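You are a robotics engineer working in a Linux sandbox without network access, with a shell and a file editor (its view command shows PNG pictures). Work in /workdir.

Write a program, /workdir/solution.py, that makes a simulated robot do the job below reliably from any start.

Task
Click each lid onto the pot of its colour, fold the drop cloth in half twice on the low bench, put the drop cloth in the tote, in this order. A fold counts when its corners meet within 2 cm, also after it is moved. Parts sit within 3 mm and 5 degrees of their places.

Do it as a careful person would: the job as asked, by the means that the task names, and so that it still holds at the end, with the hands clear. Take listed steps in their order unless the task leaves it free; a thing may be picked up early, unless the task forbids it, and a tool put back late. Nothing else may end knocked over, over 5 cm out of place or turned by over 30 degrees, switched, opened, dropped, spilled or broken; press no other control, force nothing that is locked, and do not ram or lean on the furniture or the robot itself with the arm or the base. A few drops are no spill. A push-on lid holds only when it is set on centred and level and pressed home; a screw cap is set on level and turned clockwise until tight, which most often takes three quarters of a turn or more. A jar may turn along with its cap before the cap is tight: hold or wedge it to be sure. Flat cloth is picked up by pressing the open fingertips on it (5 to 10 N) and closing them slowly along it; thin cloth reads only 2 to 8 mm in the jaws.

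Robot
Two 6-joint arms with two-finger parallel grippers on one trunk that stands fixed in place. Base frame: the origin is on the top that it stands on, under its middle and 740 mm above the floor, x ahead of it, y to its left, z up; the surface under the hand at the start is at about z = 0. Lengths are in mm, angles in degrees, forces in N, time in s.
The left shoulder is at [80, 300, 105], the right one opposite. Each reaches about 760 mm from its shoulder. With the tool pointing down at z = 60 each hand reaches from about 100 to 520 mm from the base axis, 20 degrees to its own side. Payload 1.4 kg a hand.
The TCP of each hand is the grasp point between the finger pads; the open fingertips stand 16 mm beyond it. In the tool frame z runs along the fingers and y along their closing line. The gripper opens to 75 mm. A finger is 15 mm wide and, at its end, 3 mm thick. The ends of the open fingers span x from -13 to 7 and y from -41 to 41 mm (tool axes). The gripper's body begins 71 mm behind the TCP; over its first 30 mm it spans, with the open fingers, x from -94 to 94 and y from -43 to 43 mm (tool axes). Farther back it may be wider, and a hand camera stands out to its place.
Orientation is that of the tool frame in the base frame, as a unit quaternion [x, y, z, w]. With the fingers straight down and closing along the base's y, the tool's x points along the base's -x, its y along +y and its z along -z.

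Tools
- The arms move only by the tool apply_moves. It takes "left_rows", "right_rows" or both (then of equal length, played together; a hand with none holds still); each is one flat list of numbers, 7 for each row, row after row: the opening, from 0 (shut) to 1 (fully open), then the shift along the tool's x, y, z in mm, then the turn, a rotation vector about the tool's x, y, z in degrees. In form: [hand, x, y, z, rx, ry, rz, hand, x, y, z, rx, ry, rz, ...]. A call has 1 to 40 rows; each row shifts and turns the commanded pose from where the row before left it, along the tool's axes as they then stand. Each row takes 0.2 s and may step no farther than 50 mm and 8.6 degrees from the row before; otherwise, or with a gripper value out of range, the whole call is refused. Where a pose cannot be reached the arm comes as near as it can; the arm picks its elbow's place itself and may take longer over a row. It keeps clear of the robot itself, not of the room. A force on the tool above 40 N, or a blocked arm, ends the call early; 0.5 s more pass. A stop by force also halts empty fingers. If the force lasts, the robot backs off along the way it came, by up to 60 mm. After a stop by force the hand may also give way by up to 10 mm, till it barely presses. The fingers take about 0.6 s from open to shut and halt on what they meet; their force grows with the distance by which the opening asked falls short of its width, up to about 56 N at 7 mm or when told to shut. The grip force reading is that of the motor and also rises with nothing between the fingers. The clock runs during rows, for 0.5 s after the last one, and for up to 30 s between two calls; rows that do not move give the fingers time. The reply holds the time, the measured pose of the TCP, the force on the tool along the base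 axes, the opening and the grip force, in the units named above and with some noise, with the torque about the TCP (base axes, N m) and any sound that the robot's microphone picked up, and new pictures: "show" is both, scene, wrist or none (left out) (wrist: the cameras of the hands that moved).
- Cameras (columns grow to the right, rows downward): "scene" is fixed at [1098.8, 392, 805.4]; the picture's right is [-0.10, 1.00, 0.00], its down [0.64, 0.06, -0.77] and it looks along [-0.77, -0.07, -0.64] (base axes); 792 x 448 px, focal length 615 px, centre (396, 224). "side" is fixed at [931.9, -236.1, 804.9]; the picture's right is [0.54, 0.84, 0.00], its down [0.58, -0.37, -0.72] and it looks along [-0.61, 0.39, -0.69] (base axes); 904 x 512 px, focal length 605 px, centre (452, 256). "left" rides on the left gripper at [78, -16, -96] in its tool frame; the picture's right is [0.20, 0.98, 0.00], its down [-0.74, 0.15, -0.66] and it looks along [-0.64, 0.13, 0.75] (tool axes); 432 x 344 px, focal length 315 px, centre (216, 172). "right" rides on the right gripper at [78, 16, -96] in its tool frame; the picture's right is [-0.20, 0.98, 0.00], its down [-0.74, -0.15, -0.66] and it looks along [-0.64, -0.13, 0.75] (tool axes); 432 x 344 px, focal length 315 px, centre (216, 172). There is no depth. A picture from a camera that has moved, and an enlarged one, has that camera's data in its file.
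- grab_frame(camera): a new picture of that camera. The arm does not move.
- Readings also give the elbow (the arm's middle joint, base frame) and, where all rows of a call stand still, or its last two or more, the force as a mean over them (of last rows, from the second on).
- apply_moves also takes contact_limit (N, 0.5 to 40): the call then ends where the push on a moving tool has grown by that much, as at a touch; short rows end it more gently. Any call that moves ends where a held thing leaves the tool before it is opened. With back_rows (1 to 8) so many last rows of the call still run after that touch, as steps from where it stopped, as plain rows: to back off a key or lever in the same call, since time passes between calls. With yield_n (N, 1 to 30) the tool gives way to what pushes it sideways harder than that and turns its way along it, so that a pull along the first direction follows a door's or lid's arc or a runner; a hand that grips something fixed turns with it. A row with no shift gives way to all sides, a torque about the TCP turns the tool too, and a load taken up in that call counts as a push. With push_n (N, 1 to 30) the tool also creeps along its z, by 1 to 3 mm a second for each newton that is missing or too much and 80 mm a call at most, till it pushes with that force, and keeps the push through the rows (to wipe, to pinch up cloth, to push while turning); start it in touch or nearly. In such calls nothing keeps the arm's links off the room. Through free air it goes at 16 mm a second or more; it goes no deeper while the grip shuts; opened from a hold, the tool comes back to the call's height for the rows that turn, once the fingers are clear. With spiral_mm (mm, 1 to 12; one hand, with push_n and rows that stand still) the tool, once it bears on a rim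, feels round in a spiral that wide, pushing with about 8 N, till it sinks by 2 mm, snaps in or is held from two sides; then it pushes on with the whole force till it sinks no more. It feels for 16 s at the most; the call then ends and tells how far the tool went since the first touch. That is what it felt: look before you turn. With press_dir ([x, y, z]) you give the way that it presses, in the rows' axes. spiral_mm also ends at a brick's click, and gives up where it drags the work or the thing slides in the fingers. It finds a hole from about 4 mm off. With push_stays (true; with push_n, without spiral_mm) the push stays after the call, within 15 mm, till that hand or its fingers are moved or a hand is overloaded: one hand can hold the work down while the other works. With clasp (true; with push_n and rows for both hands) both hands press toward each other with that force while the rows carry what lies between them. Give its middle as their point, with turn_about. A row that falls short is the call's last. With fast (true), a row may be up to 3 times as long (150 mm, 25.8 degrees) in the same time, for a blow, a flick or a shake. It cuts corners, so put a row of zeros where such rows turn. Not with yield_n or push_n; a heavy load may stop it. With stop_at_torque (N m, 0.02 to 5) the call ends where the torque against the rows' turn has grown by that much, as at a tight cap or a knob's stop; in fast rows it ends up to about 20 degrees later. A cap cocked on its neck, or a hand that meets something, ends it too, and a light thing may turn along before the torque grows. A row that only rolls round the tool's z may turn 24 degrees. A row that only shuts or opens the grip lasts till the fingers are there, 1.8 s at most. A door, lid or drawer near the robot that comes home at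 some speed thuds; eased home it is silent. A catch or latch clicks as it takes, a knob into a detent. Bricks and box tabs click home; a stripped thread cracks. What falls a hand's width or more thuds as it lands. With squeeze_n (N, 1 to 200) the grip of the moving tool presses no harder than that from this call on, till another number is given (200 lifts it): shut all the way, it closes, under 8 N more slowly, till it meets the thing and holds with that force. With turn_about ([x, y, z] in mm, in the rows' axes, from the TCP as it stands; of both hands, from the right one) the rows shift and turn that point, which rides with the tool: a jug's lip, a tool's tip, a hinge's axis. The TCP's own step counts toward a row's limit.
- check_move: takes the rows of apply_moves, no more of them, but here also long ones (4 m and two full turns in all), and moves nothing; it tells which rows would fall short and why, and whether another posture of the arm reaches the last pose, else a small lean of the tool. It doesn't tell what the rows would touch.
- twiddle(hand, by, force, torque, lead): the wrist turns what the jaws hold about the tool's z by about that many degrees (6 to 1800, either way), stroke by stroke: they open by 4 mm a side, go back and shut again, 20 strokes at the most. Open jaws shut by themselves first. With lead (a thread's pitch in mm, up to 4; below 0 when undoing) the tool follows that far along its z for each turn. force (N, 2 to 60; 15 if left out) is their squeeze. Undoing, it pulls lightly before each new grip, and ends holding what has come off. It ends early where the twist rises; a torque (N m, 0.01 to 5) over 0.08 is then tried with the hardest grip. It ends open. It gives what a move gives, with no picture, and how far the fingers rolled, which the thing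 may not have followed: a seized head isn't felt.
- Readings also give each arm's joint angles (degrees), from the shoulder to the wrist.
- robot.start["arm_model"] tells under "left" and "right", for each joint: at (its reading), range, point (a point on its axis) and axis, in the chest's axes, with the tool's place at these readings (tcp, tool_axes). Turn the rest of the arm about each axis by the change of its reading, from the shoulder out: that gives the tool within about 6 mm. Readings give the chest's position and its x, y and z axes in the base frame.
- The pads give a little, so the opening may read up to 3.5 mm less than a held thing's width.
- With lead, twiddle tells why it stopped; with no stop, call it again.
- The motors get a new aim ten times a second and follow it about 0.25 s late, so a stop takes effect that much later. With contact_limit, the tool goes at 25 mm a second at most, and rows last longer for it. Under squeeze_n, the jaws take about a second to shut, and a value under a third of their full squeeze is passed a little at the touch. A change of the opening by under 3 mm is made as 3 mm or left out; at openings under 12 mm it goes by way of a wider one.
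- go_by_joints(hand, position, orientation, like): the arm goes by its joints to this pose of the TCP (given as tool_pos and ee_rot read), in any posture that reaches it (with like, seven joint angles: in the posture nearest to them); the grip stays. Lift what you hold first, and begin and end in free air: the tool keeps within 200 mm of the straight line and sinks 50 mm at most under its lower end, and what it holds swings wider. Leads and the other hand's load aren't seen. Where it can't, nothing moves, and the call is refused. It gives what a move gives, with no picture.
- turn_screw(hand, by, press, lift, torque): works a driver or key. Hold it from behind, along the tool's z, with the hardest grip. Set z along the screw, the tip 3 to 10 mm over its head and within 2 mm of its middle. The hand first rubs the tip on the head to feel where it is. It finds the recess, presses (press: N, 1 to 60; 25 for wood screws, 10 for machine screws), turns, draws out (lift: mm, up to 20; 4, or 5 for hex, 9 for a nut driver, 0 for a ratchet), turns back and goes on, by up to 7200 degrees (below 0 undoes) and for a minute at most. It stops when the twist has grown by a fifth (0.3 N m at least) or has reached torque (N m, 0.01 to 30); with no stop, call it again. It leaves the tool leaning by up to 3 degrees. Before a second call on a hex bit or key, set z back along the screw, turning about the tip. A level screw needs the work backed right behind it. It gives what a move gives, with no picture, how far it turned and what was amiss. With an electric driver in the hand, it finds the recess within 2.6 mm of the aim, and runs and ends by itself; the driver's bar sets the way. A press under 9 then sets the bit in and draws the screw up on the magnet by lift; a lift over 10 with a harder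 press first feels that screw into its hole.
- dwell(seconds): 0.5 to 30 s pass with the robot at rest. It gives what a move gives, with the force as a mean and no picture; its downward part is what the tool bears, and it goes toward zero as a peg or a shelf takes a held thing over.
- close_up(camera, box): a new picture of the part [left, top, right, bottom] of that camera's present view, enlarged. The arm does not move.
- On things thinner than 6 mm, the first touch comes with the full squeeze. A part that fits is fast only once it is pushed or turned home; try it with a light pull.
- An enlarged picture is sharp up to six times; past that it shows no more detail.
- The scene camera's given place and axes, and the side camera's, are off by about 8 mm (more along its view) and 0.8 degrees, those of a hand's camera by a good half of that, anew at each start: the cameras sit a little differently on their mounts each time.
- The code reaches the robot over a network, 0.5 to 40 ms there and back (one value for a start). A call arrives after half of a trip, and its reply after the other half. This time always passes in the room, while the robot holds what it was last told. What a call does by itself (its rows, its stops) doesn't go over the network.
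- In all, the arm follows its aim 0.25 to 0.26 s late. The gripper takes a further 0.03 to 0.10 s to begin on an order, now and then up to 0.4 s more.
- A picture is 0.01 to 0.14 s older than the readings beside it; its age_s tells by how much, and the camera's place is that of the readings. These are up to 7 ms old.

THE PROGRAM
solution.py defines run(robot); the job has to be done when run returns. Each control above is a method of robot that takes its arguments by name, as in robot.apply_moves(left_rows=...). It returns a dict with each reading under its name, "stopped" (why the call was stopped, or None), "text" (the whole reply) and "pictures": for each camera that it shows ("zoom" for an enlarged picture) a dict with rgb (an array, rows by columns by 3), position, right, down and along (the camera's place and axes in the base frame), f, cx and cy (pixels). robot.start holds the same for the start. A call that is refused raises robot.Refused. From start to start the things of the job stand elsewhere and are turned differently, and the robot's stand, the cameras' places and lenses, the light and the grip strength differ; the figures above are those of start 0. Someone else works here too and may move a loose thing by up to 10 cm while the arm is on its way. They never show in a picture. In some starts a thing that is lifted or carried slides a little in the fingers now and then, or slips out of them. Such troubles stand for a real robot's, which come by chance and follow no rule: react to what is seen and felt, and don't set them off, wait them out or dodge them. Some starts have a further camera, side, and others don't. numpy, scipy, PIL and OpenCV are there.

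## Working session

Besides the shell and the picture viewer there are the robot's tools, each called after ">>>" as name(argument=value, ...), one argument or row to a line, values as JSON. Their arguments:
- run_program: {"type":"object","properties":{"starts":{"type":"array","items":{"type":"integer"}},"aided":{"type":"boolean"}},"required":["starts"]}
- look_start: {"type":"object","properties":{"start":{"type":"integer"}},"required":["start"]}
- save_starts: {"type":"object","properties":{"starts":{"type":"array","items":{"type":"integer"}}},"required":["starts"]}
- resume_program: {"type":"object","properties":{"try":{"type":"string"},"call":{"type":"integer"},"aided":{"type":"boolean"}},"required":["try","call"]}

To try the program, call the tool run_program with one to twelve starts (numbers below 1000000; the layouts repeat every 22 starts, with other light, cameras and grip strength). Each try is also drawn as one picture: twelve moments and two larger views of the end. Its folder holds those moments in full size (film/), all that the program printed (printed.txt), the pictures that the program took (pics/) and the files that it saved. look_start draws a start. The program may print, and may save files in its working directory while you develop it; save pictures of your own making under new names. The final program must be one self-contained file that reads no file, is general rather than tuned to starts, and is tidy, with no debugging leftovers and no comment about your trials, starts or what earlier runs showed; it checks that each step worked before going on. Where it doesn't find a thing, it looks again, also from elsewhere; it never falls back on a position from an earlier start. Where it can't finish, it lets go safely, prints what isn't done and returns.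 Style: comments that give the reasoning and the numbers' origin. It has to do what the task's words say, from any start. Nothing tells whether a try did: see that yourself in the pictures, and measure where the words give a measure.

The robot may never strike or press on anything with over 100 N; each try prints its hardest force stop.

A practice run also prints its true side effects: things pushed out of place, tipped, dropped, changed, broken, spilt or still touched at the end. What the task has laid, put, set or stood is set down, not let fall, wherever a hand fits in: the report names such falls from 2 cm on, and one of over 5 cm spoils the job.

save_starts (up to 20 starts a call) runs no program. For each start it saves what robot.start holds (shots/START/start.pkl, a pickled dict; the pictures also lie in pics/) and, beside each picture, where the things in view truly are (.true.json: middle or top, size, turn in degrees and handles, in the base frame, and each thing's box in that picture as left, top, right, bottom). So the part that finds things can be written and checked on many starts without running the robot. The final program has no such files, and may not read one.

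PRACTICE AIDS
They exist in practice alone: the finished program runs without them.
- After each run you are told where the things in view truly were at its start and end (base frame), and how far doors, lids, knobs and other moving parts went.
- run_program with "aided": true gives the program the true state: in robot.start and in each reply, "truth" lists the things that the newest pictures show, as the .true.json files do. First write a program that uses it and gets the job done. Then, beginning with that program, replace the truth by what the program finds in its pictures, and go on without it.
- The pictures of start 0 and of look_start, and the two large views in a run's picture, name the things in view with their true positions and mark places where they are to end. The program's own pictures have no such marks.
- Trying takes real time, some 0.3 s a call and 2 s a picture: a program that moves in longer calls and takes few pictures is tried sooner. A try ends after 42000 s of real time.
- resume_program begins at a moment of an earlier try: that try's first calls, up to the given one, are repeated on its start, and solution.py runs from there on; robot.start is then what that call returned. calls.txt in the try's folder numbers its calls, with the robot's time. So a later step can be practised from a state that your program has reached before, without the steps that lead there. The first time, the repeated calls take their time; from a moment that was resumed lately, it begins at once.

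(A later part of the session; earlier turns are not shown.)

View /workdir/view/a.png

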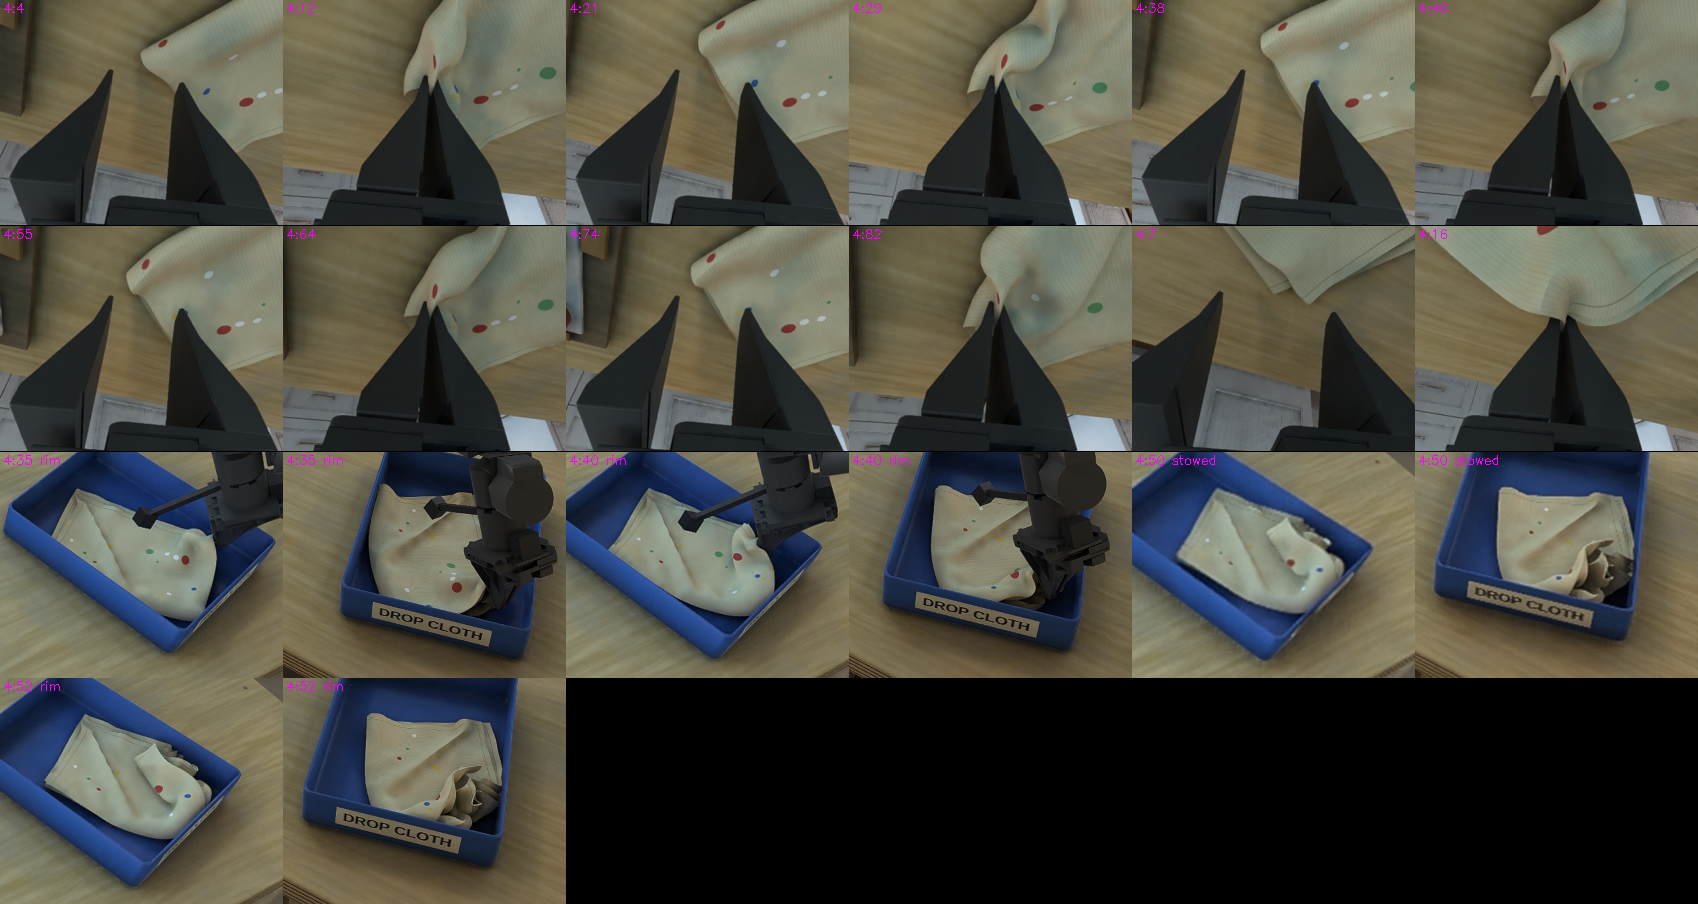

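```bash
cd /workdir; grep -n "class Unknown" -A14 src/*.py; cat > /tmp/e.py <<'EOF'
from sub import *
between('j_stow.py','''    def plan_stow(self, arm, lower):''','''        signs = np.sign''','''    def draw_in(self, lower):
        """Presses on the cloth and slides it along its diagonal toward the robot."""
        arm, (frame, width) = self.near, self.frame_of(lower)
        way = unit(frame(-SHORT / 2, width) - frame(0))
        place = frame(-SHORT / 2, width) - 75 * way
        tool = self.plan_touch(arm, place, heading(place - arm.base), opening=40)
        self.set_jaws({arm: 40})
        self.among(self.drapes(35), lambda: self.travel(arm, arm.for_tip(place + 42 * UP, tool)))
        # The arm gives 3 mm to the newton, so this presses with about 5 N.
        stops = place + np.array([[0], [100], [100]]) * way + np.array([[-8], [-8], [60]]) * UP
        for stop in stops:
            self.straight(arm, stop - tool @ TIP, tool, speed=60, rest=1)
            note('slide', arm.tip, self.reply[arm.name + '_force'])
        self.among(self.drapes(50), lambda: self.park(frame(0)[None], [arm]))
        return {arm: Corner(corner.place + 95 * way, corner.inward) for arm, corner in lower.items()}

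    def plan_stow(self, lower):
        """Of the two closed corners, the one that points at the tote leads: a pinch there need
        not get every layer, since the folds join them. Gives it, its pinch and the hand's stops."""
        tote, (frame, width) = self.tote, self.frame_of(lower)
        if along(frame.yaw) @ (tote.place - frame(0)) > 0:
            corner, pinch, way = lower[self.far], scoop(26, np.pi), WAY_BY_FOLD_END
        else:
            corner = Corner(frame(-SHORT / 2), self.inward(self.far, frame))
            pinch, way = scoop(20, np.pi), WAY_BY_CENTRE
''')
sub('j_stow.py','''        corner, pinch, stops = self.plan_stow(arm, lower)
''','''        corner, pinch, stops = self.plan_stow(lower)
        # The corner may lie 20 mm farther out than it seems.
        if self.strain_at_bench(arm, pinch.place(corner) + 20 * unit(corner.place - arm.base),
                                corner.inward + np.pi, spread=20, alone=True)[0] > 25:
            corner, pinch, stops = self.plan_stow(self.draw_in(lower))
''')
sub('j_stow.py','layered=True, spread=40)','layered=True, spread=20)')
sub('j_stow.py','np.vstack([3 * RING[::12], -6 * UP])','np.vstack([4 * RING[::12], 9 * RING[::12], -8 * UP])')
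sub('j_stow.py','for up in (110, 150):','for up in (100, 130):')
sub('/workdir/dev/pl11.py','corner,pinch,stops=m.plan_stow(m.left,lower);a=m.left;t=m.tote','''corner,pinch,stops=m.plan_stow(lower);a=m.left;t=m.tote
    st=m.strain_at_bench(a,pinch.place(corner)+20*unit(corner.place-a.base),corner.inward+np.pi,spread=20,alone=True)[0];print(st,end=' ')
    if st>25:
        way=unit(edge(165,240)-edge(0,0));edge.origin=edge.origin+95*way;lower={a:m.corner_of(a,edge,240) for a in m.arms};corner,pinch,stops=m.plan_stow(lower)
        print(m.strain_at_bench(a,pinch.place(corner)+20*unit(corner.place-a.base),corner.inward+np.pi,spread=20,alone=True)[0],end=' ')''')
sub('/workdir/dev/pl11.py','spread=40','spread=20')
sub('/workdir/dev/devtools.py','m = kind.__new__(kind); m.__dict__.update(d); return m','''m = kind.__new__(kind); m.__dict__.update(d)
    for u in m.cameras.values(): u.expected = u.value.copy(); u.give = u.give * 0.05
    return m''')
EOF
PYTHONPATH=. python3 /tmp/e.py; python3 build.py; cd dev; python3 pl11.py; cd ..; cat exp/lab_drag.py - <<'EOF' | sh mk.sh
def main(robot):
    m,frame,width,T=setup(robot)
    lower=m.draw_in(m.lower);see(m,'slid');note(spread(m))
    note(m.stow(lower));note(spread(m))
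EOF
```

```text
src/a_core.py:87:class Unknown:
src/a_core.py-88-    """Numbers for the pictures to settle: what is expected, and how far off they may be."""
src/a_core.py-89-
src/a_core.py-90-    def __init__(self, give, expected=0.0):
src/a_core.py-91-        self.give = np.array(give, float)
src/a_core.py-92-        self.expected = np.zeros(len(give)) + expected
src/a_core.py-93-        self.value = self.expected.copy()
src/a_core.py-94-
src/a_core.py-95-
src/a_core.py-96-class View:
src/a_core.py-97-    """A picture with its pinhole camera; axes has the rows right, down, along."""
src/a_core.py-98-
src/a_core.py-99-    def __init__(self, picture):
src/a_core.py-100-        self.rgb = picture["rgb"]
src/a_core.py-101-        self.size = np.array(self.rgb.shape[1::-1])
[0.] 0 [510. 267.] yaw -180 69 tilt [ 6.  6. 18. 36. 48.] clear [54. 32. 24. 45.  6.] end [118.  78.] V,M [-103.   57.  -75. -105.] z [25. 31. 80. 55. 25.]
[7.] 1 [443.  53.] yaw 175 57 tilt [ 6.  0.  6.  6. 30. 30.] clear [34. 30. 28. 45. 22.  3.] end [118.  80.] V,M [ -97.  -86. -108.   78.] z [33. 54. 88. 90. 84. 26.]
[12.] 2 [462.  36.] yaw -180 57 tilt [18. 18.  0.  6. 24. 24.] clear [24. 25. 26. 47. 24.  4.] end [118.  80.] V,M [-105.  -76. -108.   89.] z [33. 59. 87. 90. 85. 26.]
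[0.] 3 [510. 187.] yaw -180 69 tilt [ 6.  0.  6. 12. 30.] clear [53. 30. 26. 32.  6.] end [118.  78.] V,M [-104.   83.  -94.  -82.] z [25. 31. 80. 55. 25.]
[2.] 4 [540. 178.] yaw -180 69 tilt [ 6.  6.  6. 18. 36.] clear [53. 30. 26. 34.  8.] end [118.  78.] V,M [-104.   80.  -92.  -85.] z [25. 32. 80. 55. 25.]
[8.] 5 [443.  46.] yaw 175 57 tilt [ 6.  6.  6.  6. 36. 42.] clear [37. 28. 26. 43. 19.  6.] end [118.  80.] V,M [-110.  -67. -108.   98.] z [34. 71. 88. 90. 81. 26.]
[inf] [17.] 6 [457.  24.] yaw 160 57 tilt [12. 12.  6.  6. 30. 36.] clear [11. 21. 24. 38. 20.  5.] end [118.  80.] V,M [-123.  -45. -105.  119.] z [33. 85. 88. 90. 84. 26.]
[0.] 7 [500. 235.] yaw -180 69 tilt [ 0.  6. 12. 30. 42.] clear [55. 28. 28. 47.  9.] end [118.  78.] V,M [-101.   40.  -60. -120.] z [25. 32. 80. 55. 25.]
[inf] [18.] 8 [457.  22.] yaw 160 57 tilt [12. 12.  6.  6. 30. 36.] clear [10. 21. 24. 38. 20.  5.] end [118.  80.] V,M [-123.  -46. -105.  118.] z [33. 85. 88. 90. 84. 26.]
[0.] 9 [510. 267.] yaw -180 69 tilt [ 6.  6. 12. 30. 48.] clear [54. 32. 26. 43. 10.] end [118.  78.] V,M [-104.   66.  -81.  -98.] z [25. 31. 80. 55. 25.]
[13.] 10 [462.  34.] yaw -180 57 tilt [12. 12.  0.  6. 30. 36.] clear [33. 31. 27. 46. 24.  8.] end [118.  80.] V,M [-106.  -74. -108.   91.] z [34. 62. 88. 90. 84. 26.]
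[1.] 11 [518. 161.] yaw -180 69 tilt [ 6.  0. 12. 24. 42.] clear [54. 30. 26. 41.  9.] end [118.  78.] V,M [-103.   49.  -68. -112.] z [25. 32. 80. 55. 25.]
[1.] 12 [518. 163.] yaw -180 69 tilt [ 6.  0. 12. 30. 42.] clear [54. 28. 26. 46. 10.] end [118.  78.] V,M [-100.   35.  -55. -124.] z [25. 32. 80. 55. 25.]
[1.] 13 [540. 240.] yaw -180 69 tilt [ 6. 12. 24. 36. 54.] clear [53. 29. 22. 39. 11.] end [118.  78.] V,M [-104.   79.  -92.  -85.] z [25. 31. 80. 55. 25.]
[11.] 14 [482.  65.] yaw -175 57 tilt [ 0. 24.  0.  6. 24. 24.] clear [37. 26. 23. 48. 24.  2.] end [118.  80.] V,M [-105.  -75. -108.   90.] z [33. 49. 86. 90. 85. 26.]
[0.] 15 [490. 285.] yaw -180 69 tilt [ 0.  6. 18. 36. 48.] clear [55. 31. 25. 44. 10.] end [118.  78.] V,M [-103.   57.  -74. -106.] z [25. 31. 80. 55. 25.]
[1.] 16 [518. 128.] yaw -180 69 tilt [ 6.  6. 12. 18. 42.] clear [53. 30. 26. 33. 10.] end [118.  78.] V,M [-104.   83.  -94.  -82.] z [25. 32. 80. 55. 25.]
[0.] 17 [500. 228.] yaw -180 69 tilt [ 0.  0.  6. 18. 36.] clear [55. 29. 28. 40.  7.] end [118.  78.] V,M [-103.   50.  -68. -111.] z [25. 33. 80. 55. 25.]
[0.] 18 [490. 238.] yaw -180 69 tilt [ 0.  0. 12. 30. 42.] clear [55. 29. 26. 45. 10.] end [118.  78.] V,M [-102.   49.  -67. -112.] z [25. 31. 80. 55. 25.]
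[0.] 19 [488. 101.] yaw -180 69 tilt [ 6.  6.  6. 12. 36.] clear [54. 29. 26. 31.  9.] end [118.  78.] V,M [-104.   94. -102.  -71.] z [25. 32. 80. 55. 25.]
[12.] 20 [482.  51.] yaw -175 57 tilt [ 0.  0.  0.  6. 24. 24.] clear [37. 32. 29. 48. 24.  3.] end [118.  80.] V,M [-101.  -81. -108.   84.] z [32. 42. 88. 90. 85. 26.]
[0.] 21 [510. 269.] yaw -180 69 tilt [ 6.  0. 12. 24. 42.] clear [54. 29. 26. 41. 10.] end [118.  78.] V,M [-103.   50.  -68. -111.] z [25. 31. 80. 55. 25.]
```

>>> resume_program(
  try="062_start4",
  call=723,
  aided=true,
)

```text
start 4: the program ran to its end; ended at 1192 s after 51 calls; force stops 0; side effects: none; picture: runs/073_start4/film.png
truly, at the start (base frame, mm): pot lid middle [443.0, -173.0, 19.0], turned 68.0 degrees; pot lid middle [553.0, -191.0, 19.0], turned 103.0 degrees; pot lid middle [295.0, -189.0, 19.0], turned 90.0 degrees; pot lid middle [365.0, -215.0, 19.0], turned -74.0 degrees; drop cloth middle [460.0, 177.0, 26.0], its own corners [[374.0, 268.0, 1.0], [449.0, 180.0, 1.0], [391.0, 42.0, 1.0], [525.0, 179.0, 1.0]], 17% lying open; low bench top [250.0, 230.0, 0.0], turned 90.0 degrees; tote top [398.0, 597.0, 4.0], turned 105.0 degrees; paint pot board middle [415.0, -135.0, 9.0], turned 90.0 degrees; paint pot strip middle [415.0, -99.0, 33.0], turned 90.0 degrees; tote middle [398.0, 597.0, 30.0], turned 105.0 degrees
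truly, at the end (base frame, mm): pot lid middle [443.0, -173.0, 19.0], turned 68.0 degrees; pot lid middle [553.0, -191.0, 19.0], turned 103.0 degrees; pot lid middle [295.0, -189.0, 19.0], turned 90.0 degrees; pot lid middle [365.0, -215.0, 19.0], turned -74.0 degrees; drop cloth middle [425.0, 603.0, 10.0], its own corners [[290.0, 634.0, 5.0], [290.0, 640.0, 7.0], [290.0, 626.0, 16.0], [288.0, 613.0, 5.0]], 25% lying open; low bench top [250.0, 230.0, 0.0], turned 90.0 degrees; tote top [398.0, 597.0, 4.0], turned 105.0 degrees; tote middle [398.0, 597.0, 30.0], turned 105.0 degrees; paint pot board middle [415.0, -135.0, 9.0], turned 90.0 degrees; paint pot strip middle [415.0, -99.0, 33.0], turned 90.0 degrees
```

```bash
cd /workdir; for r in 073; do grep -v carry runs/$r*/notes.txt | cut -c1-200; done; cd dev; python3 ks.py 073 'H|slid|stow' 6
```

```text
0:    ! 1135.00 None ['taken']
0: [519.7 166.2   0. ] 60.15 251.89 1
4: slide [289.5 155.9   1.9] [-0.8, -0.1, 12.9]
5: slide [217.7 132.5   4.3] [2.9, 0.3, 8.9]
6: slide [182.8 154.3  57.4] [0.3, 0.5, -1.9]
9: ## slid t=1150 [[238, 273, 3], [230, 281, 11], [239, 265, 15], [239, 276, 1]] sides [13 18 17  3] []
9: MAX 19 xy 18
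11: tote 1.00 [396.2 601.1  -0.2]
14: stack 0.74 Corner([441.  170.2] in 207 angle 90 straight 0.00 hems [10.4  0.9]) expected [424.9 160.6   1. ]
14: pinch left Corner([441.  170.2] in 207 angle 90 straight 0.00 hems [10.4  0.9]) yaw 15.19 lean 10.00
17: pressed [-3.8  0.8 -2.6] [0.4, 0.1, 5.8] level -0.07
19: shut [-1.4 -6.2 -1.6] 2.40 59.50
21: behind 2.5305505 of 151
23: ## scooped t=1166 [[242, 273, 4], [245, 277, 11], [249, 262, 15], [243, 276, 1]] sides [ 8 16 20  4] [('l', 2, 180, 2.4, 'r')]
23: clear 55.00
26: ## stow 1 t=1168 [[221, 276, 4], [223, 281, 11], [231, 267, 15], [222, 279, 1]] sides [ 8 16 20  4] [('l', 2, 190, 2.4, 'r')]
26: clear 32.57
29: ## stow 2 t=1172 [[241, 345, 3], [238, 349, 10], [253, 349, 15], [239, 344, 1]] sides [ 8 15 20  3] [('l', 2, 189, 2.4, 'r')]
29: clear 26.22
32: ## stow 3 t=1175 [[255, 429, 19], [251, 423, 30], [260, 418, 34], [263, 432, 4]] sides [13 11 33 17] [('l', 3, 195, 2.4, 'r')]
32: clear 41.88
35: ## stow 4 t=1177 [[271, 500, 5], [268, 505, 8], [276, 495, 18], [282, 482, 5]] sides [ 6 16 19 21] [('l', 1, 205, 2.4, 'r')]
35: clear 19.83
38: ## stow 5 t=1180 [[290, 634, 5], [290, 640, 8], [290, 626, 16], [288, 613, 5]] sides [ 6 16 17 21] [('l', 1, 207, 2.4, 'r')]
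40: rim 94 []
42: rim 94 []
49: ## stowed t=1192 [[290, 634, 5], [290, 640, 7], [290, 626, 16], [288, 613, 5]] sides [ 6 16 17 21] []
51: rim 100 []
51: True
51: MAX 27 xy 27
16
```

View /workdir/view/a.png

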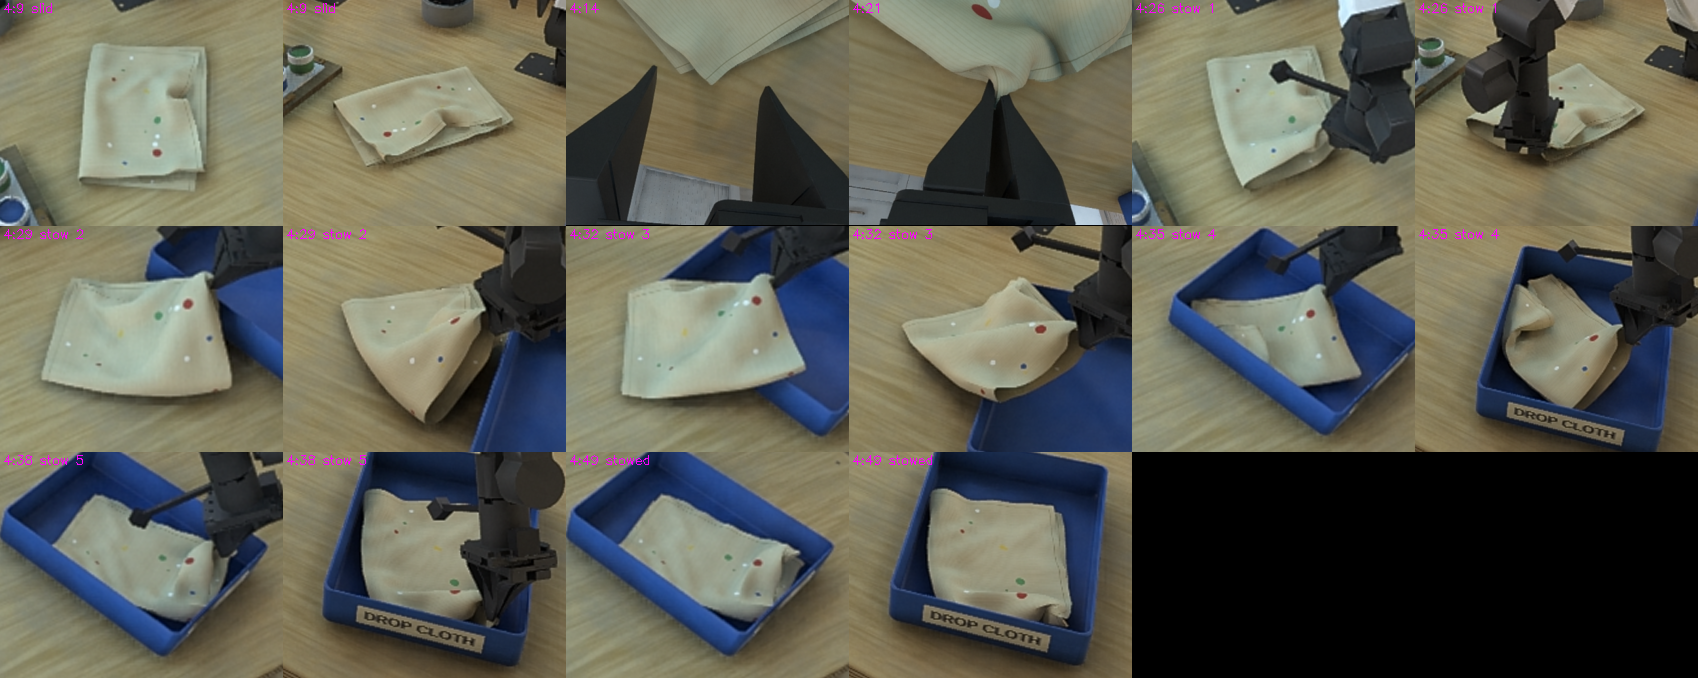

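```bash
cd /workdir; cat exp/lab_drag.py - <<'EOF' > exp/lab_twist.py

def twist(m,a,start,goal,angle,deep=-6):
    yaws=heading(start-a.base)-angle/2+np.linspace(0,1,25)*angle
    tools=tool_axes(yaws);tips=np.linspace(start,goal,25)+deep*UP
    m.set_jaws({a:JAW})
    m.among(m.drapes(35),lambda:m.travel(a,a.for_tip(start+42*UP,tools[0])))
    m.straight(a,tips[0]-tools[0]@TIP,tools[0],speed=60,rest=1);note('press',a.tip,m.reply[a.name+'_force'])
    path=a.for_tip(tips,tools)
    for part in (path[:13],path[12:]):
        m.follow({a:np.vstack([a.q,part[1:]])},100,rest=1);note('press',a.tip,m.reply[a.name+'_force']);see(m,'tw');note(spread(m))
    m.straight(a,a.pose[0]+50*UP,speed=80)
def cstow(m,c,way,T):
    a=m.left
    c=m.take_stack(a,c,scoop(20,np.pi),layered=True,spread=20);see(m,'scooped');note(spread(m))
    postures=m.plan_drag(a,[T(*w) for w in way],c.inward)
    for k in range(1,len(postures)):
        m.follow({a:through(postures[k-1:k+1],12)},90,rest=1);see(m,'stow %d'%k);note(spread(m))
    finish(m,a)
EOF
cat exp/lab_twist.py - <<'EOF' | sh mk.sh
def main(robot):
    m,frame,width,T=setup(robot);a=m.left
    mid=frame(-85,120);C=frame(-170);pull=heading(T(0,0,0)-T(-60,-333,0))
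    angle=wrap(pull-heading(C-mid));note('angle',angle/DEG)
    twist(m,a,mid,T(-60,-333,0),angle+8*DEG)
    c=Corner(T(-60,-333,0)+145*along(pull),pull+np.pi+10*DEG)
    m.among(m.drapes(50),lambda:m.park(c.place[None],[a]));see(m,'twisted')
    cstow(m,c,WAY_BY_CENTRE,T)
EOF
```

```text
(no output)
```

>>> resume_program(
  try="062_start4",
  call=723,
  aided=true,
)

```text
start 4: the program crashed; ended at 1244 s after 44 calls; force stops 0; side effects: none; picture: runs/074_start4/film.png
truly, at the start (base frame, mm): pot lid middle [443.0, -173.0, 19.0], turned 68.0 degrees; pot lid middle [553.0, -191.0, 19.0], turned 103.0 degrees; pot lid middle [295.0, -189.0, 19.0], turned 90.0 degrees; pot lid middle [365.0, -215.0, 19.0], turned -74.0 degrees; drop cloth middle [460.0, 177.0, 26.0], its own corners [[374.0, 268.0, 1.0], [449.0, 180.0, 1.0], [391.0, 42.0, 1.0], [525.0, 179.0, 1.0]], 17% lying open; low bench top [250.0, 230.0, 0.0], turned 90.0 degrees; tote top [398.0, 597.0, 4.0], turned 105.0 degrees; paint pot board middle [415.0, -135.0, 9.0], turned 90.0 degrees; paint pot strip middle [415.0, -99.0, 33.0], turned 90.0 degrees; tote middle [398.0, 597.0, 30.0], turned 105.0 degrees
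truly, at the end (base frame, mm): pot lid middle [443.0, -173.0, 19.0], turned 68.0 degrees; pot lid middle [553.0, -191.0, 19.0], turned 103.0 degrees; pot lid middle [295.0, -189.0, 19.0], turned 90.0 degrees; pot lid middle [365.0, -215.0, 19.0], turned -74.0 degrees; drop cloth middle [404.0, 231.0, 5.0], its own corners [[323.0, 118.0, 3.0], [321.0, 107.0, 8.0], [336.0, 122.0, 15.0], [319.0, 118.0, 1.0]], 27% lying open; low bench top [250.0, 230.0, 0.0], turned 90.0 degrees; tote top [398.0, 597.0, 4.0], turned 105.0 degrees; tote middle [398.0, 597.0, 30.0], turned 105.0 degrees; paint pot board middle [415.0, -135.0, 9.0], turned 90.0 degrees; paint pot strip middle [415.0, -99.0, 33.0], turned 90.0 degrees
Traceback (most recent call last):
  File "solution.py", line 3070, in run
    main(robot if type(robot).__name__ == 'Replay' else Recorder(robot))
    ~~~~^^^^^^^^^^^^^^^^^^^^^^^^^^^^^^^^^^^^^^^^^^^^^^^^^^^^^^^^^^^^^^^^
  File "solution.py", line 3173, in main
    cstow(m,c,WAY_BY_CENTRE,T)
    ~~~~~^^^^^^^^^^^^^^^^^^^^^
  File "solution.py", line 3161, in cstow
    c=m.take_stack(a,c,scoop(20,np.pi),layered=True,spread=20);see(m,'scooped');note(spread(m))
  File "solution.py", line 2710, in take_stack
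    raise Trouble("a corner of the cloth is not to be had")
<run_path>.Trouble: a corner of the cloth is not to be had
```

```bash
cd /workdir; for r in 074; do grep -v carry runs/$r*/notes.txt | cut -c1-200; done; cd dev; python3 ks.py 074 '.' 6
```

```text
0:    ! 1135.00 None ['taken']
0: [519.7 166.2   0. ] 60.15 251.89 1
1: angle 159.59
4: press [371.6 155.5   0.9] [-0.7, -1.1, 8.4]
5: press [397.  204.5   0.5] [-3.2, 0.0, 2.7]
7: ## tw t=1150 [[252, 174, 3], [242, 167, 9], [260, 172, 15], [249, 176, 1]] sides [13 19 18  4] []
7: MAX 20 xy 19
8: press [429.5 263.    1.7] [3.1, -0.4, 4.9]
10: ## tw t=1156 [[323, 118, 3], [321, 107, 8], [336, 123, 14], [319, 118, 1]] sides [12 22 21  4] []
10: MAX 23 xy 22
14: ## twisted t=1160 [[323, 118, 3], [321, 107, 8], [336, 122, 15], [319, 118, 1]] sides [12 22 22  4] []
17: stack 0.13 Corner([377.8 387. ] in 279 angle 90 straight 0.00 hems [-1.  -1.3]) expected [412.  407.9   1. ]
20: stack 0.41 Corner([388.6 367. ] in 281 angle 90 straight 0.00 hems [-0.3 -0.7]) expected [412.  407.9   1. ]
23: stack 0.13 Corner([376.9 384.8] in 278 angle 90 straight 0.00 hems [-0.8 -1.3]) expected [412.  407.9   1. ]
26: stack 0.43 Corner([378.3 367.6] in 290 angle 90 straight 0.00 hems [-0.3 -0.7]) expected [412.  407.9   1. ]
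29: stack 0.14 Corner([373.2 378.7] in 276 angle 90 straight 0.00 hems [-1.2 -0.9]) expected [412.  407.9   1. ]
32: stack 0.41 Corner([400.8 366.9] in 283 angle 90 straight 0.00 hems [-0.2 -1. ]) expected [412.  407.9   1. ]
35: stack 0.13 Corner([373.3 381. ] in 276 angle 90 straight 0.00 hems [-1.1 -0.4]) expected [412.  407.9   1. ]
38: stack 0.44 Corner([364.2 367.3] in 294 angle 90 straight 0.00 hems [-0.5 -0.5]) expected [412.  407.9   1. ]
41: stack 0.13 Corner([373.7 380.3] in 278 angle 90 straight 0.00 hems [-1.1 -1.5]) expected [412.  407.9   1. ]
44: stack 0.45 Corner([359.3 367.2] in 296 angle 90 straight 0.00 hems [-0.7 -0.5]) expected [412.  407.9   1. ]
16
```

View /workdir/view/a.png

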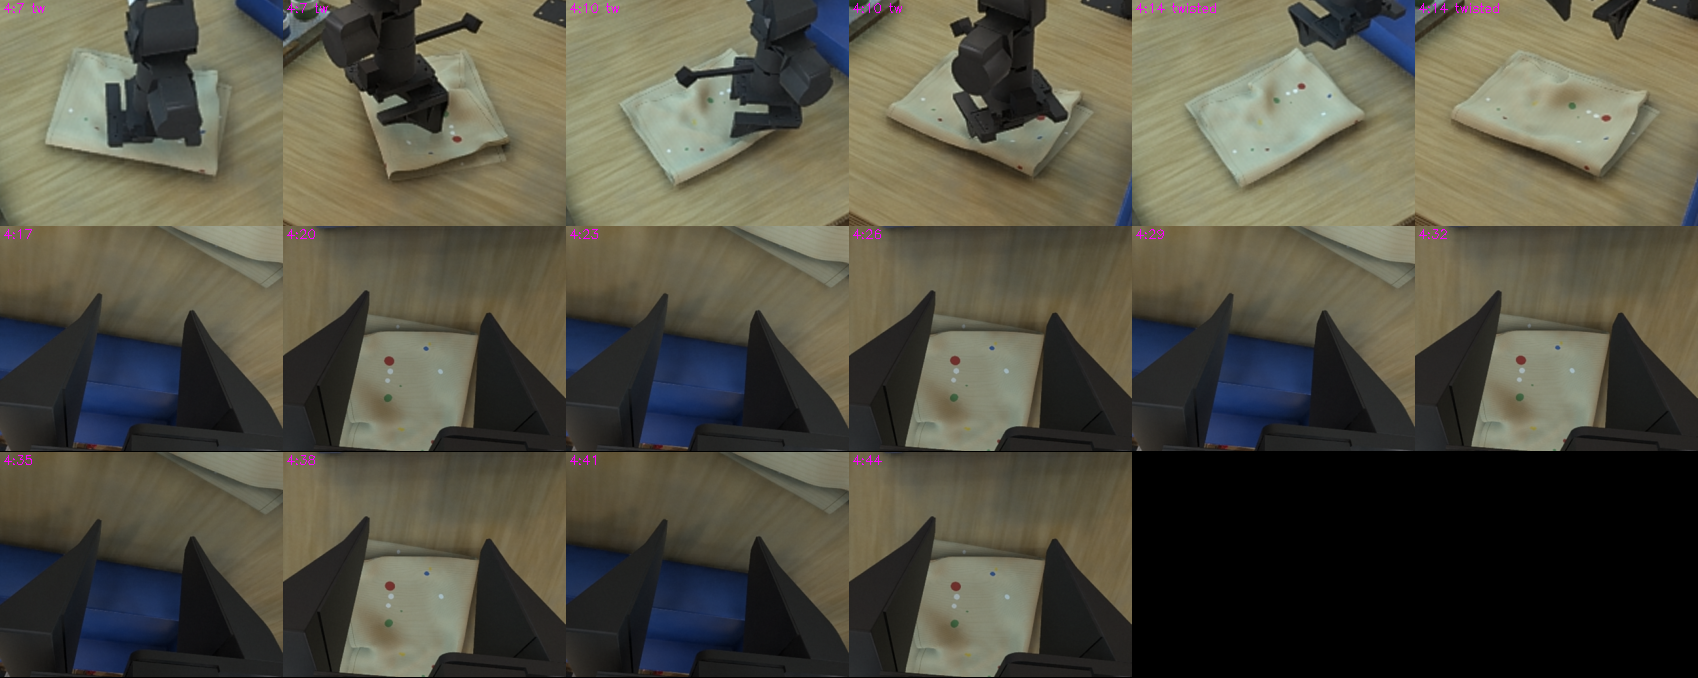

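```bash
cd /workdir; cat exp/lab_twist.py - <<'EOF' | sh mk.sh
def main(robot):
    m,frame,width,T=setup(robot);a=m.left
    mid=frame(-85,120);C=frame(-170);pull=heading(T(0,0,0)-T(-60,-333,0))
    angle=wrap(pull-heading(C-mid));note('angle',angle/DEG)
    twist(m,a,mid,T(-70,-320,0),angle+18*DEG,-14)
    m.among(m.drapes(50),lambda:m.park(mid[None],[a]));see(m,'twisted')
    t=[t for t in m.robot.truth if t['name']=='drop cloth'][0];mid=at_height(np.array(t['centre']),0);v=truth_corners(m).mean(0)
    c=Corner(2*mid-v,heading(v-mid)+10*DEG)
    cstow(m,c,WAY_BY_CENTRE,T)
EOF
```

```text
(no output)
```

>>> resume_program(
  try="062_start4",
  call=723,
  aided=true,
)

```text
start 4: the program ran to its end; ended at 1195 s after 47 calls; force stops 0; side effects: none; picture: runs/075_start4/film.png
truly, at the start (base frame, mm): pot lid middle [443.0, -173.0, 19.0], turned 68.0 degrees; pot lid middle [553.0, -191.0, 19.0], turned 103.0 degrees; pot lid middle [295.0, -189.0, 19.0], turned 90.0 degrees; pot lid middle [365.0, -215.0, 19.0], turned -74.0 degrees; drop cloth middle [460.0, 177.0, 26.0], its own corners [[374.0, 268.0, 1.0], [449.0, 180.0, 1.0], [391.0, 42.0, 1.0], [525.0, 179.0, 1.0]], 17% lying open; low bench top [250.0, 230.0, 0.0], turned 90.0 degrees; tote top [398.0, 597.0, 4.0], turned 105.0 degrees; paint pot board middle [415.0, -135.0, 9.0], turned 90.0 degrees; paint pot strip middle [415.0, -99.0, 33.0], turned 90.0 degrees; tote middle [398.0, 597.0, 30.0], turned 105.0 degrees
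truly, at the end (base frame, mm): pot lid middle [443.0, -173.0, 19.0], turned 68.0 degrees; pot lid middle [553.0, -191.0, 19.0], turned 103.0 degrees; pot lid middle [295.0, -189.0, 19.0], turned 90.0 degrees; pot lid middle [365.0, -215.0, 19.0], turned -74.0 degrees; drop cloth middle [432.0, 615.0, 13.0], its own corners [[339.0, 515.0, 6.0], [339.0, 503.0, 10.0], [352.0, 504.0, 17.0], [340.0, 511.0, 5.0]], 21% lying open; low bench top [250.0, 230.0, 0.0], turned 90.0 degrees; tote top [398.0, 597.0, 4.0], turned 105.0 degrees; tote middle [398.0, 597.0, 30.0], turned 105.0 degrees; paint pot board middle [415.0, -135.0, 9.0], turned 90.0 degrees; paint pot strip middle [415.0, -99.0, 33.0], turned 90.0 degrees
```

```bash
cd /workdir; for r in 075; do grep -v carry runs/$r*/notes.txt | cut -c1-200; done; cd dev; python3 ks.py 075 'H|twisted|stow|end' 6
```

```text
0:    ! 1135.00 None ['taken']
0: [519.7 166.2   0. ] 60.15 251.89 1
1: angle 159.59
4: press [371.7 156.    0.3] [-0.8, -2.1, 14.3]
5: press [391.7 207.   -0.5] [-2.7, -1.0, 7.0]
7: ## tw t=1151 [[251, 173, 3], [242, 167, 9], [259, 171, 15], [249, 175, 1]] sides [12 18 17  3] []
7: MAX 18 xy 17
8: press [426.9 270.3   2.7] [3.4, -0.5, 8.5]
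10: ## tw t=1156 [[289, 141, 3], [285, 130, 9], [299, 142, 15], [286, 141, 1]] sides [13 19 19  3] []
10: MAX 19 xy 18
14: ## twisted t=1161 [[289, 139, 3], [285, 128, 10], [298, 140, 15], [286, 139, 1]] sides [13 18 18  3] []
17: stack 0.83 Corner([487.7 353. ] in -136 angle 90 straight 0.00 hems [-0.1 -0.4]) expected [490.5 331.5   1. ]
17: pinch left Corner([487.7 353. ] in -136 angle 90 straight 0.00 hems [-0.1 -0.4]) yaw 54.13 lean 10.00
20: pressed [-4.  -1.  -4.7] [-0.3, -0.6, 5.8] level 1.26
22: shut [-9.9  0.8 -3.3] 4.10 54.70
24: behind 26.602568 of 490
26: ## scooped t=1177 [[292, 141, 3], [288, 130, 12], [301, 143, 15], [289, 141, 1]] sides [14 18 18  3] [('l', 2, 227, 4.1, 'r')]
26: MAX 19 xy 18
29: ## stow 1 t=1180 [[372, 220, 3], [376, 212, 18], [377, 227, 16], [369, 218, 1]] sides [17 15 19  4] [('l', 2, 236, 3.7, 'r')]
29: MAX 19 xy 15
32: ## stow 2 t=1182 [[398, 339, 3], [404, 329, 5], [404, 344, 11], [395, 336, 1]] sides [11 16 15  4] [('l', 2, 242, 3.7, 'r')]
32: MAX 16 xy 15
35: ## stow 3 t=1185 [[344, 436, 63], [346, 427, 68], [354, 435, 78], [344, 436, 52]] sides [10 15 27 11] [('l', 2, 228, 3.7, 'r')]
35: MAX 28 xy 11
38: ## stow 4 t=1188 [[340, 513, 6], [340, 501, 10], [354, 502, 17], [341, 509, 5]] sides [12 15 19  4] [('l', 2, 251, 3.7, 'r')]
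38: MAX 21 xy 18
41: ## stow 5 t=1190 [[339, 515, 6], [339, 503, 10], [352, 503, 17], [340, 511, 5]] sides [12 14 18  4] [('l', 0, 246, 3.7, 'r')]
41: MAX 21 xy 18
47: ## end t=1195 [[339, 515, 6], [339, 503, 10], [352, 504, 17], [340, 511, 5]] sides [12 14 18  4] []
47: MAX 20 xy 17
16
```

View /workdir/view/a.png

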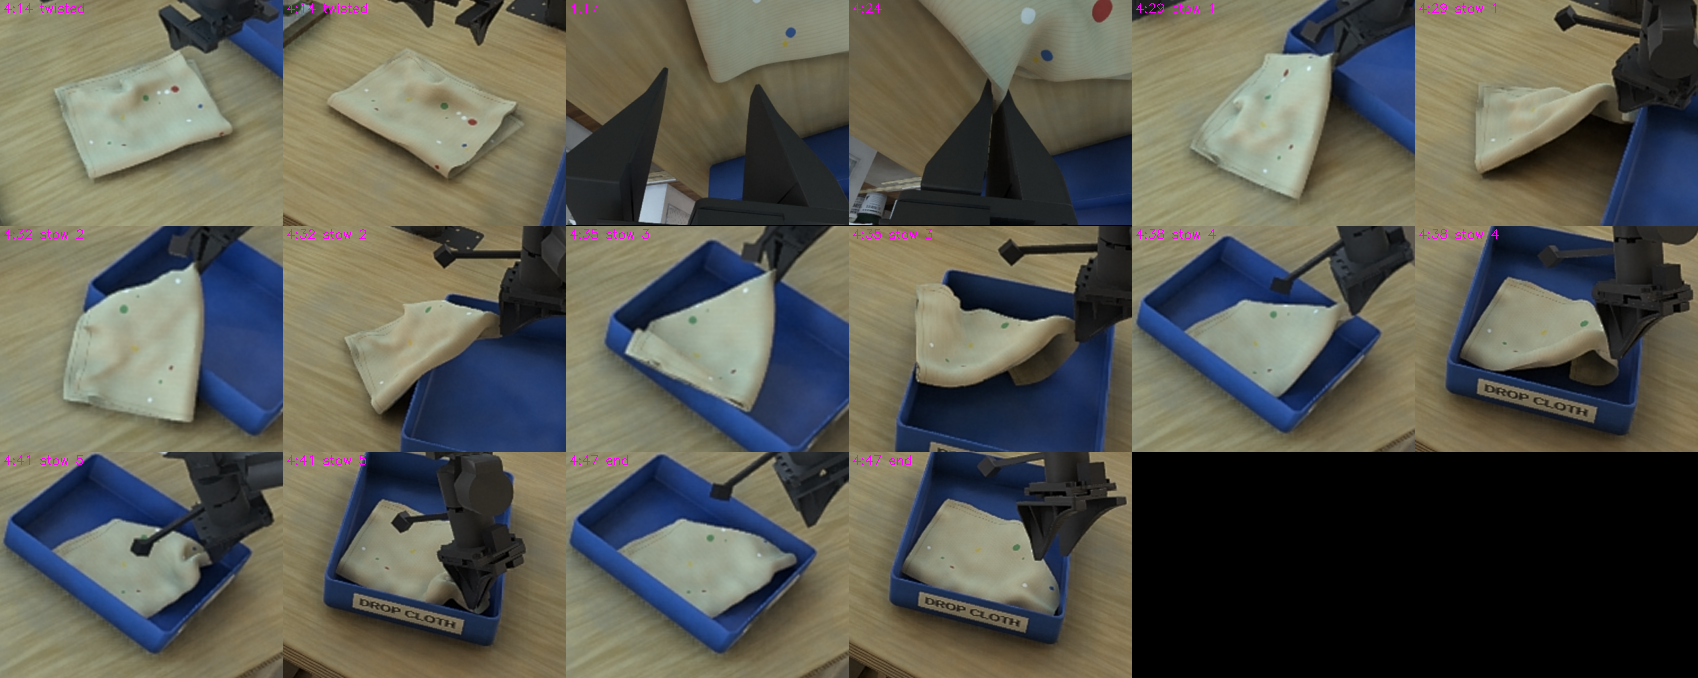

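```bash
cd /workdir; cat > exp/lab_way.py <<'EOF'
def variant(robot,way,speed=90,whole=False):
    m=load(robot,'062_start4',Stower,'twice');m.take(robot.start);a=m.left
    globals()['WAY_BY_FOLD_END']=way
    m.among(m.drapes(50),lambda:m.park(m.lower[m.far].place[None],[m.right]))
    corner,pinch,stops=m.plan_stow(m.lower);corner=m.take_stack(a,corner,pinch,layered=True,spread=20)
    P=m.plan_drag(a,stops,corner.inward);ax=m.tote.axes
    def rep():
        m.robot.grab_frame(camera='scene');c=(truth_corners(m)-m.tote.place)@ax;note(spread(m),'V',c[0],'others',(c[[3,1,2]]-c[0]).round().tolist())
    rep()
    for k in range(1,len(P)):
        m.follow({a:through(P if whole else P[k-1:k+1],12)},speed,rest=1);rep()
        if whole: break
    finish(m,a)
EOF
cat exp/lab_drag.py exp/lab_way.py - <<'EOF' | sh mk.sh
def main(robot): variant(robot,((-110,-140,88),(-120,-20,85),(-80,68,75),(20,78,55),(118,78,25)))
EOF
```

```text
(no output)
```

>>> resume_program(
  try="062_start4",
  call=723,
  aided=true,
)

```text
start 4: the program ran to its end; ended at 1176 s after 30 calls; force stops 0; side effects: none; picture: runs/076_start4/film.png
truly, at the start (base frame, mm): pot lid middle [443.0, -173.0, 19.0], turned 68.0 degrees; pot lid middle [553.0, -191.0, 19.0], turned 103.0 degrees; pot lid middle [295.0, -189.0, 19.0], turned 90.0 degrees; pot lid middle [365.0, -215.0, 19.0], turned -74.0 degrees; drop cloth middle [460.0, 177.0, 26.0], its own corners [[374.0, 268.0, 1.0], [449.0, 180.0, 1.0], [391.0, 42.0, 1.0], [525.0, 179.0, 1.0]], 17% lying open; low bench top [250.0, 230.0, 0.0], turned 90.0 degrees; tote top [398.0, 597.0, 4.0], turned 105.0 degrees; paint pot board middle [415.0, -135.0, 9.0], turned 90.0 degrees; paint pot strip middle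 [415.0, -99.0, 33.0], turned 90.0 degrees; tote middle [398.0, 597.0, 30.0], turned 105.0 degrees
truly, at the end (base frame, mm): pot lid middle [443.0, -173.0, 19.0], turned 68.0 degrees; pot lid middle [553.0, -191.0, 19.0], turned 103.0 degrees; pot lid middle [295.0, -189.0, 19.0], turned 90.0 degrees; pot lid middle [365.0, -215.0, 19.0], turned -74.0 degrees; drop cloth middle [399.0, 621.0, 9.0], its own corners [[276.0, 685.0, 23.0], [333.0, 696.0, 20.0], [370.0, 692.0, 12.0], [263.0, 679.0, 5.0]], 25% lying open; low bench top [250.0, 230.0, 0.0], turned 90.0 degrees; tote top [398.0, 598.0, 4.0], turned 104.0 degrees; tote middle [398.0, 598.0, 30.0], turned 104.0 degrees; paint pot board middle [415.0, -135.0, 9.0], turned 90.0 degrees; paint pot strip middle [415.0, -99.0, 33.0], turned 90.0 degrees
```

```bash
cd /workdir; cat exp/lab_drag.py exp/lab_way.py - <<'EOF' | sh mk.sh
def main(robot): variant(robot,((15,-140,88),(15,-20,80),(25,68,50),(70,76,35),(118,78,25)))
EOF
```

```text
(no output)
```

>>> resume_program(
  try="062_start4",
  call=723,
  aided=true,
)

```text
start 4: the program ran to its end; ended at 1178 s after 30 calls; force stops 0; side effects: none; picture: runs/077_start4/film.png
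truly, at the start (base frame, mm): pot lid middle [443.0, -173.0, 19.0], turned 68.0 degrees; pot lid middle [553.0, -191.0, 19.0], turned 103.0 degrees; pot lid middle [295.0, -189.0, 19.0], turned 90.0 degrees; pot lid middle [365.0, -215.0, 19.0], turned -74.0 degrees; drop cloth middle [460.0, 177.0, 26.0], its own corners [[374.0, 268.0, 1.0], [449.0, 180.0, 1.0], [391.0, 42.0, 1.0], [525.0, 179.0, 1.0]], 17% lying open; low bench top [250.0, 230.0, 0.0], turned 90.0 degrees; tote top [398.0, 597.0, 4.0], turned 105.0 degrees; paint pot board middle [415.0, -135.0, 9.0], turned 90.0 degrees; paint pot strip middle [415.0, -99.0, 33.0], turned 90.0 degrees; tote middle [398.0, 597.0, 30.0], turned 105.0 degrees
truly, at the end (base frame, mm): pot lid middle [443.0, -173.0, 19.0], turned 68.0 degrees; pot lid middle [553.0, -191.0, 19.0], turned 103.0 degrees; pot lid middle [295.0, -189.0, 19.0], turned 90.0 degrees; pot lid middle [365.0, -215.0, 19.0], turned -74.0 degrees; drop cloth middle [437.0, 596.0, 10.0], its own corners [[299.0, 602.0, 6.0], [298.0, 606.0, 11.0], [302.0, 595.0, 16.0], [298.0, 588.0, 5.0]], 24% lying open; low bench top [250.0, 230.0, 0.0], turned 90.0 degrees; tote top [398.0, 597.0, 4.0], turned 105.0 degrees; tote middle [398.0, 597.0, 30.0], turned 105.0 degrees; paint pot board middle [415.0, -135.0, 9.0], turned 90.0 degrees; paint pot strip middle [415.0, -99.0, 33.0], turned 90.0 degrees
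```

```bash
cd /workdir; cat exp/lab_drag.py exp/lab_way.py - <<'EOF' | sh mk.sh
def main(robot): variant(robot,((-60,-150,80),(-45,-80,72),(-10,0,55),(45,62,35),(118,78,25)))
EOF
```

```text
(no output)
```

>>> resume_program(
  try="062_start4",
  call=723,
  aided=true,
)

```text
start 4: the program ran to its end; ended at 1174 s after 30 calls; force stops 0; side effects: none; picture: runs/078_start4/film.png
truly, at the start (base frame, mm): pot lid middle [443.0, -173.0, 19.0], turned 68.0 degrees; pot lid middle [553.0, -191.0, 19.0], turned 103.0 degrees; pot lid middle [295.0, -189.0, 19.0], turned 90.0 degrees; pot lid middle [365.0, -215.0, 19.0], turned -74.0 degrees; drop cloth middle [460.0, 177.0, 26.0], its own corners [[374.0, 268.0, 1.0], [449.0, 180.0, 1.0], [391.0, 42.0, 1.0], [525.0, 179.0, 1.0]], 17% lying open; low bench top [250.0, 230.0, 0.0], turned 90.0 degrees; tote top [398.0, 597.0, 4.0], turned 105.0 degrees; paint pot board middle [415.0, -135.0, 9.0], turned 90.0 degrees; paint pot strip middle [415.0, -99.0, 33.0], turned 90.0 degrees; tote middle [398.0, 597.0, 30.0], turned 105.0 degrees
truly, at the end (base frame, mm): pot lid middle [443.0, -173.0, 19.0], turned 68.0 degrees; pot lid middle [553.0, -191.0, 19.0], turned 103.0 degrees; pot lid middle [295.0, -189.0, 19.0], turned 90.0 degrees; pot lid middle [365.0, -215.0, 19.0], turned -74.0 degrees; drop cloth middle [424.0, 594.0, 9.0], its own corners [[288.0, 621.0, 6.0], [286.0, 624.0, 12.0], [291.0, 616.0, 15.0], [285.0, 608.0, 5.0]], 25% lying open; low bench top [250.0, 230.0, 0.0], turned 90.0 degrees; tote top [398.0, 597.0, 4.0], turned 105.0 degrees; tote middle [398.0, 597.0, 30.0], turned 105.0 degrees; paint pot board middle [415.0, -135.0, 9.0], turned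 90.0 degrees; paint pot strip middle [415.0, -99.0, 33.0], turned 90.0 degrees
```

```bash
cd /workdir; for r in 076 077 078; do egrep 'MAX|behind' runs/$r*/notes.txt | cut -c1-200; echo; done; cd dev; python3 ks.py 07[678] 'end' 6
```

```text
11: behind 0.0 of 171
12: MAX 21 xy 16 V [-161.3 -276.9    3.5] others [[1.0, 3.0, -3.0], [3.0, 3.0, 6.0], [4.0, -12.0, 11.0]]
14: MAX 21 xy 16 V [-162.  -275.7    3.5] others [[2.0, 3.0, -3.0], [3.0, 3.0, 6.0], [6.0, -12.0, 11.0]]
16: MAX 19 xy 15 V [-238.9 -281.4    3.5] others [[-3.0, 2.0, -3.0], [-3.0, 4.0, 6.0], [11.0, 4.0, 10.0]]
18: MAX 14 xy 12 V [-241.1 -167.2    1.7] others [[-1.0, -4.0, -1.0], [-5.0, 2.0, 5.0], [7.0, -1.0, 10.0]]
20: MAX 16 xy 16 V [-231.3  -38.5    2.9] others [[-3.0, -11.0, -2.0], [-3.0, 5.0, 1.0], [3.0, -4.0, 5.0]]
22: MAX 77 xy 69 V [-144.6  103.2   43.1] others [[-5.0, -12.0, 5.0], [35.0, -4.0, -26.0], [64.0, -13.0, -29.0]]
24: MAX 108 xy 108 V [-95.8 112.1  22.2] others [[-14.0, -2.0, -17.0], [59.0, -4.0, -2.0], [93.0, -17.0, -9.0]]
30: MAX 108 xy 108

11: behind 0.0 of 171
12: MAX 21 xy 16 V [-161.3 -276.9    3.5] others [[1.0, 3.0, -3.0], [3.0, 3.0, 6.0], [4.0, -12.0, 11.0]]
14: MAX 21 xy 15 V [-162.  -275.7    3.5] others [[1.0, 3.0, -3.0], [3.0, 3.0, 6.0], [5.0, -12.0, 11.0]]
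16: MAX 19 xy 15 V [-159.3 -229.9    3.6] others [[-2.0, -0.0, -3.0], [-2.0, 5.0, 7.0], [12.0, -1.0, 10.0]]
18: MAX 23 xy 15 V [-130.1 -149.7    9.7] others [[3.0, 2.0, -9.0], [-3.0, -1.0, 10.0], [6.0, -12.0, 9.0]]
20: MAX 21 xy 19 V [-119.4  -81.1    5.8] others [[4.0, -15.0, -1.0], [-1.0, 3.0, 8.0], [7.0, -3.0, 14.0]]
22: MAX 21 xy 19 V [-114.8  -35.8    5.9] others [[0.0, -16.0, -1.0], [-1.0, 3.0, 9.0], [6.0, -6.0, 14.0]]
24: MAX 20 xy 19 V [-94.5  26.1   6. ] others [[-4.0, -14.0, -1.0], [0.0, 5.0, 5.0], [2.0, -7.0, 10.0]]
30: MAX 19 xy 18

11: behind 0.0 of 212
12: MAX 21 xy 17 V [-162.2 -276.7    3.5] others [[3.0, 2.0, -3.0], [3.0, 3.0, 7.0], [4.0, -13.0, 11.0]]
14: MAX 20 xy 15 V [-162.  -275.7    3.5] others [[2.0, 3.0, -3.0], [3.0, 3.0, 6.0], [5.0, -12.0, 11.0]]
16: MAX 20 xy 15 V [-218.9 -268.     3.5] others [[-3.0, 2.0, -3.0], [-3.0, 4.0, 6.0], [12.0, 2.0, 10.0]]
18: MAX 21 xy 16 V [-204.4 -204.7    2.6] others [[-3.0, -3.0, -2.0], [-2.0, 3.0, 8.0], [12.0, -0.0, 12.0]]
20: MAX 28 xy 23 V [-167.  -128.7   39.8] others [[7.0, 7.0, -12.0], [-3.0, -5.0, 7.0], [5.0, -16.0, 4.0]]
22: MAX 18 xy 16 V [-135.6  -52.1    5.9] others [[-0.0, -13.0, -1.0], [-2.0, 3.0, 6.0], [5.0, -3.0, 10.0]]
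24: MAX 17 xy 16 V [-100.4   47.2    6.1] others [[-6.0, -12.0, -1.0], [-1.0, 3.0, 6.0], [3.0, -5.0, 9.0]]
30: MAX 17 xy 16

6
```

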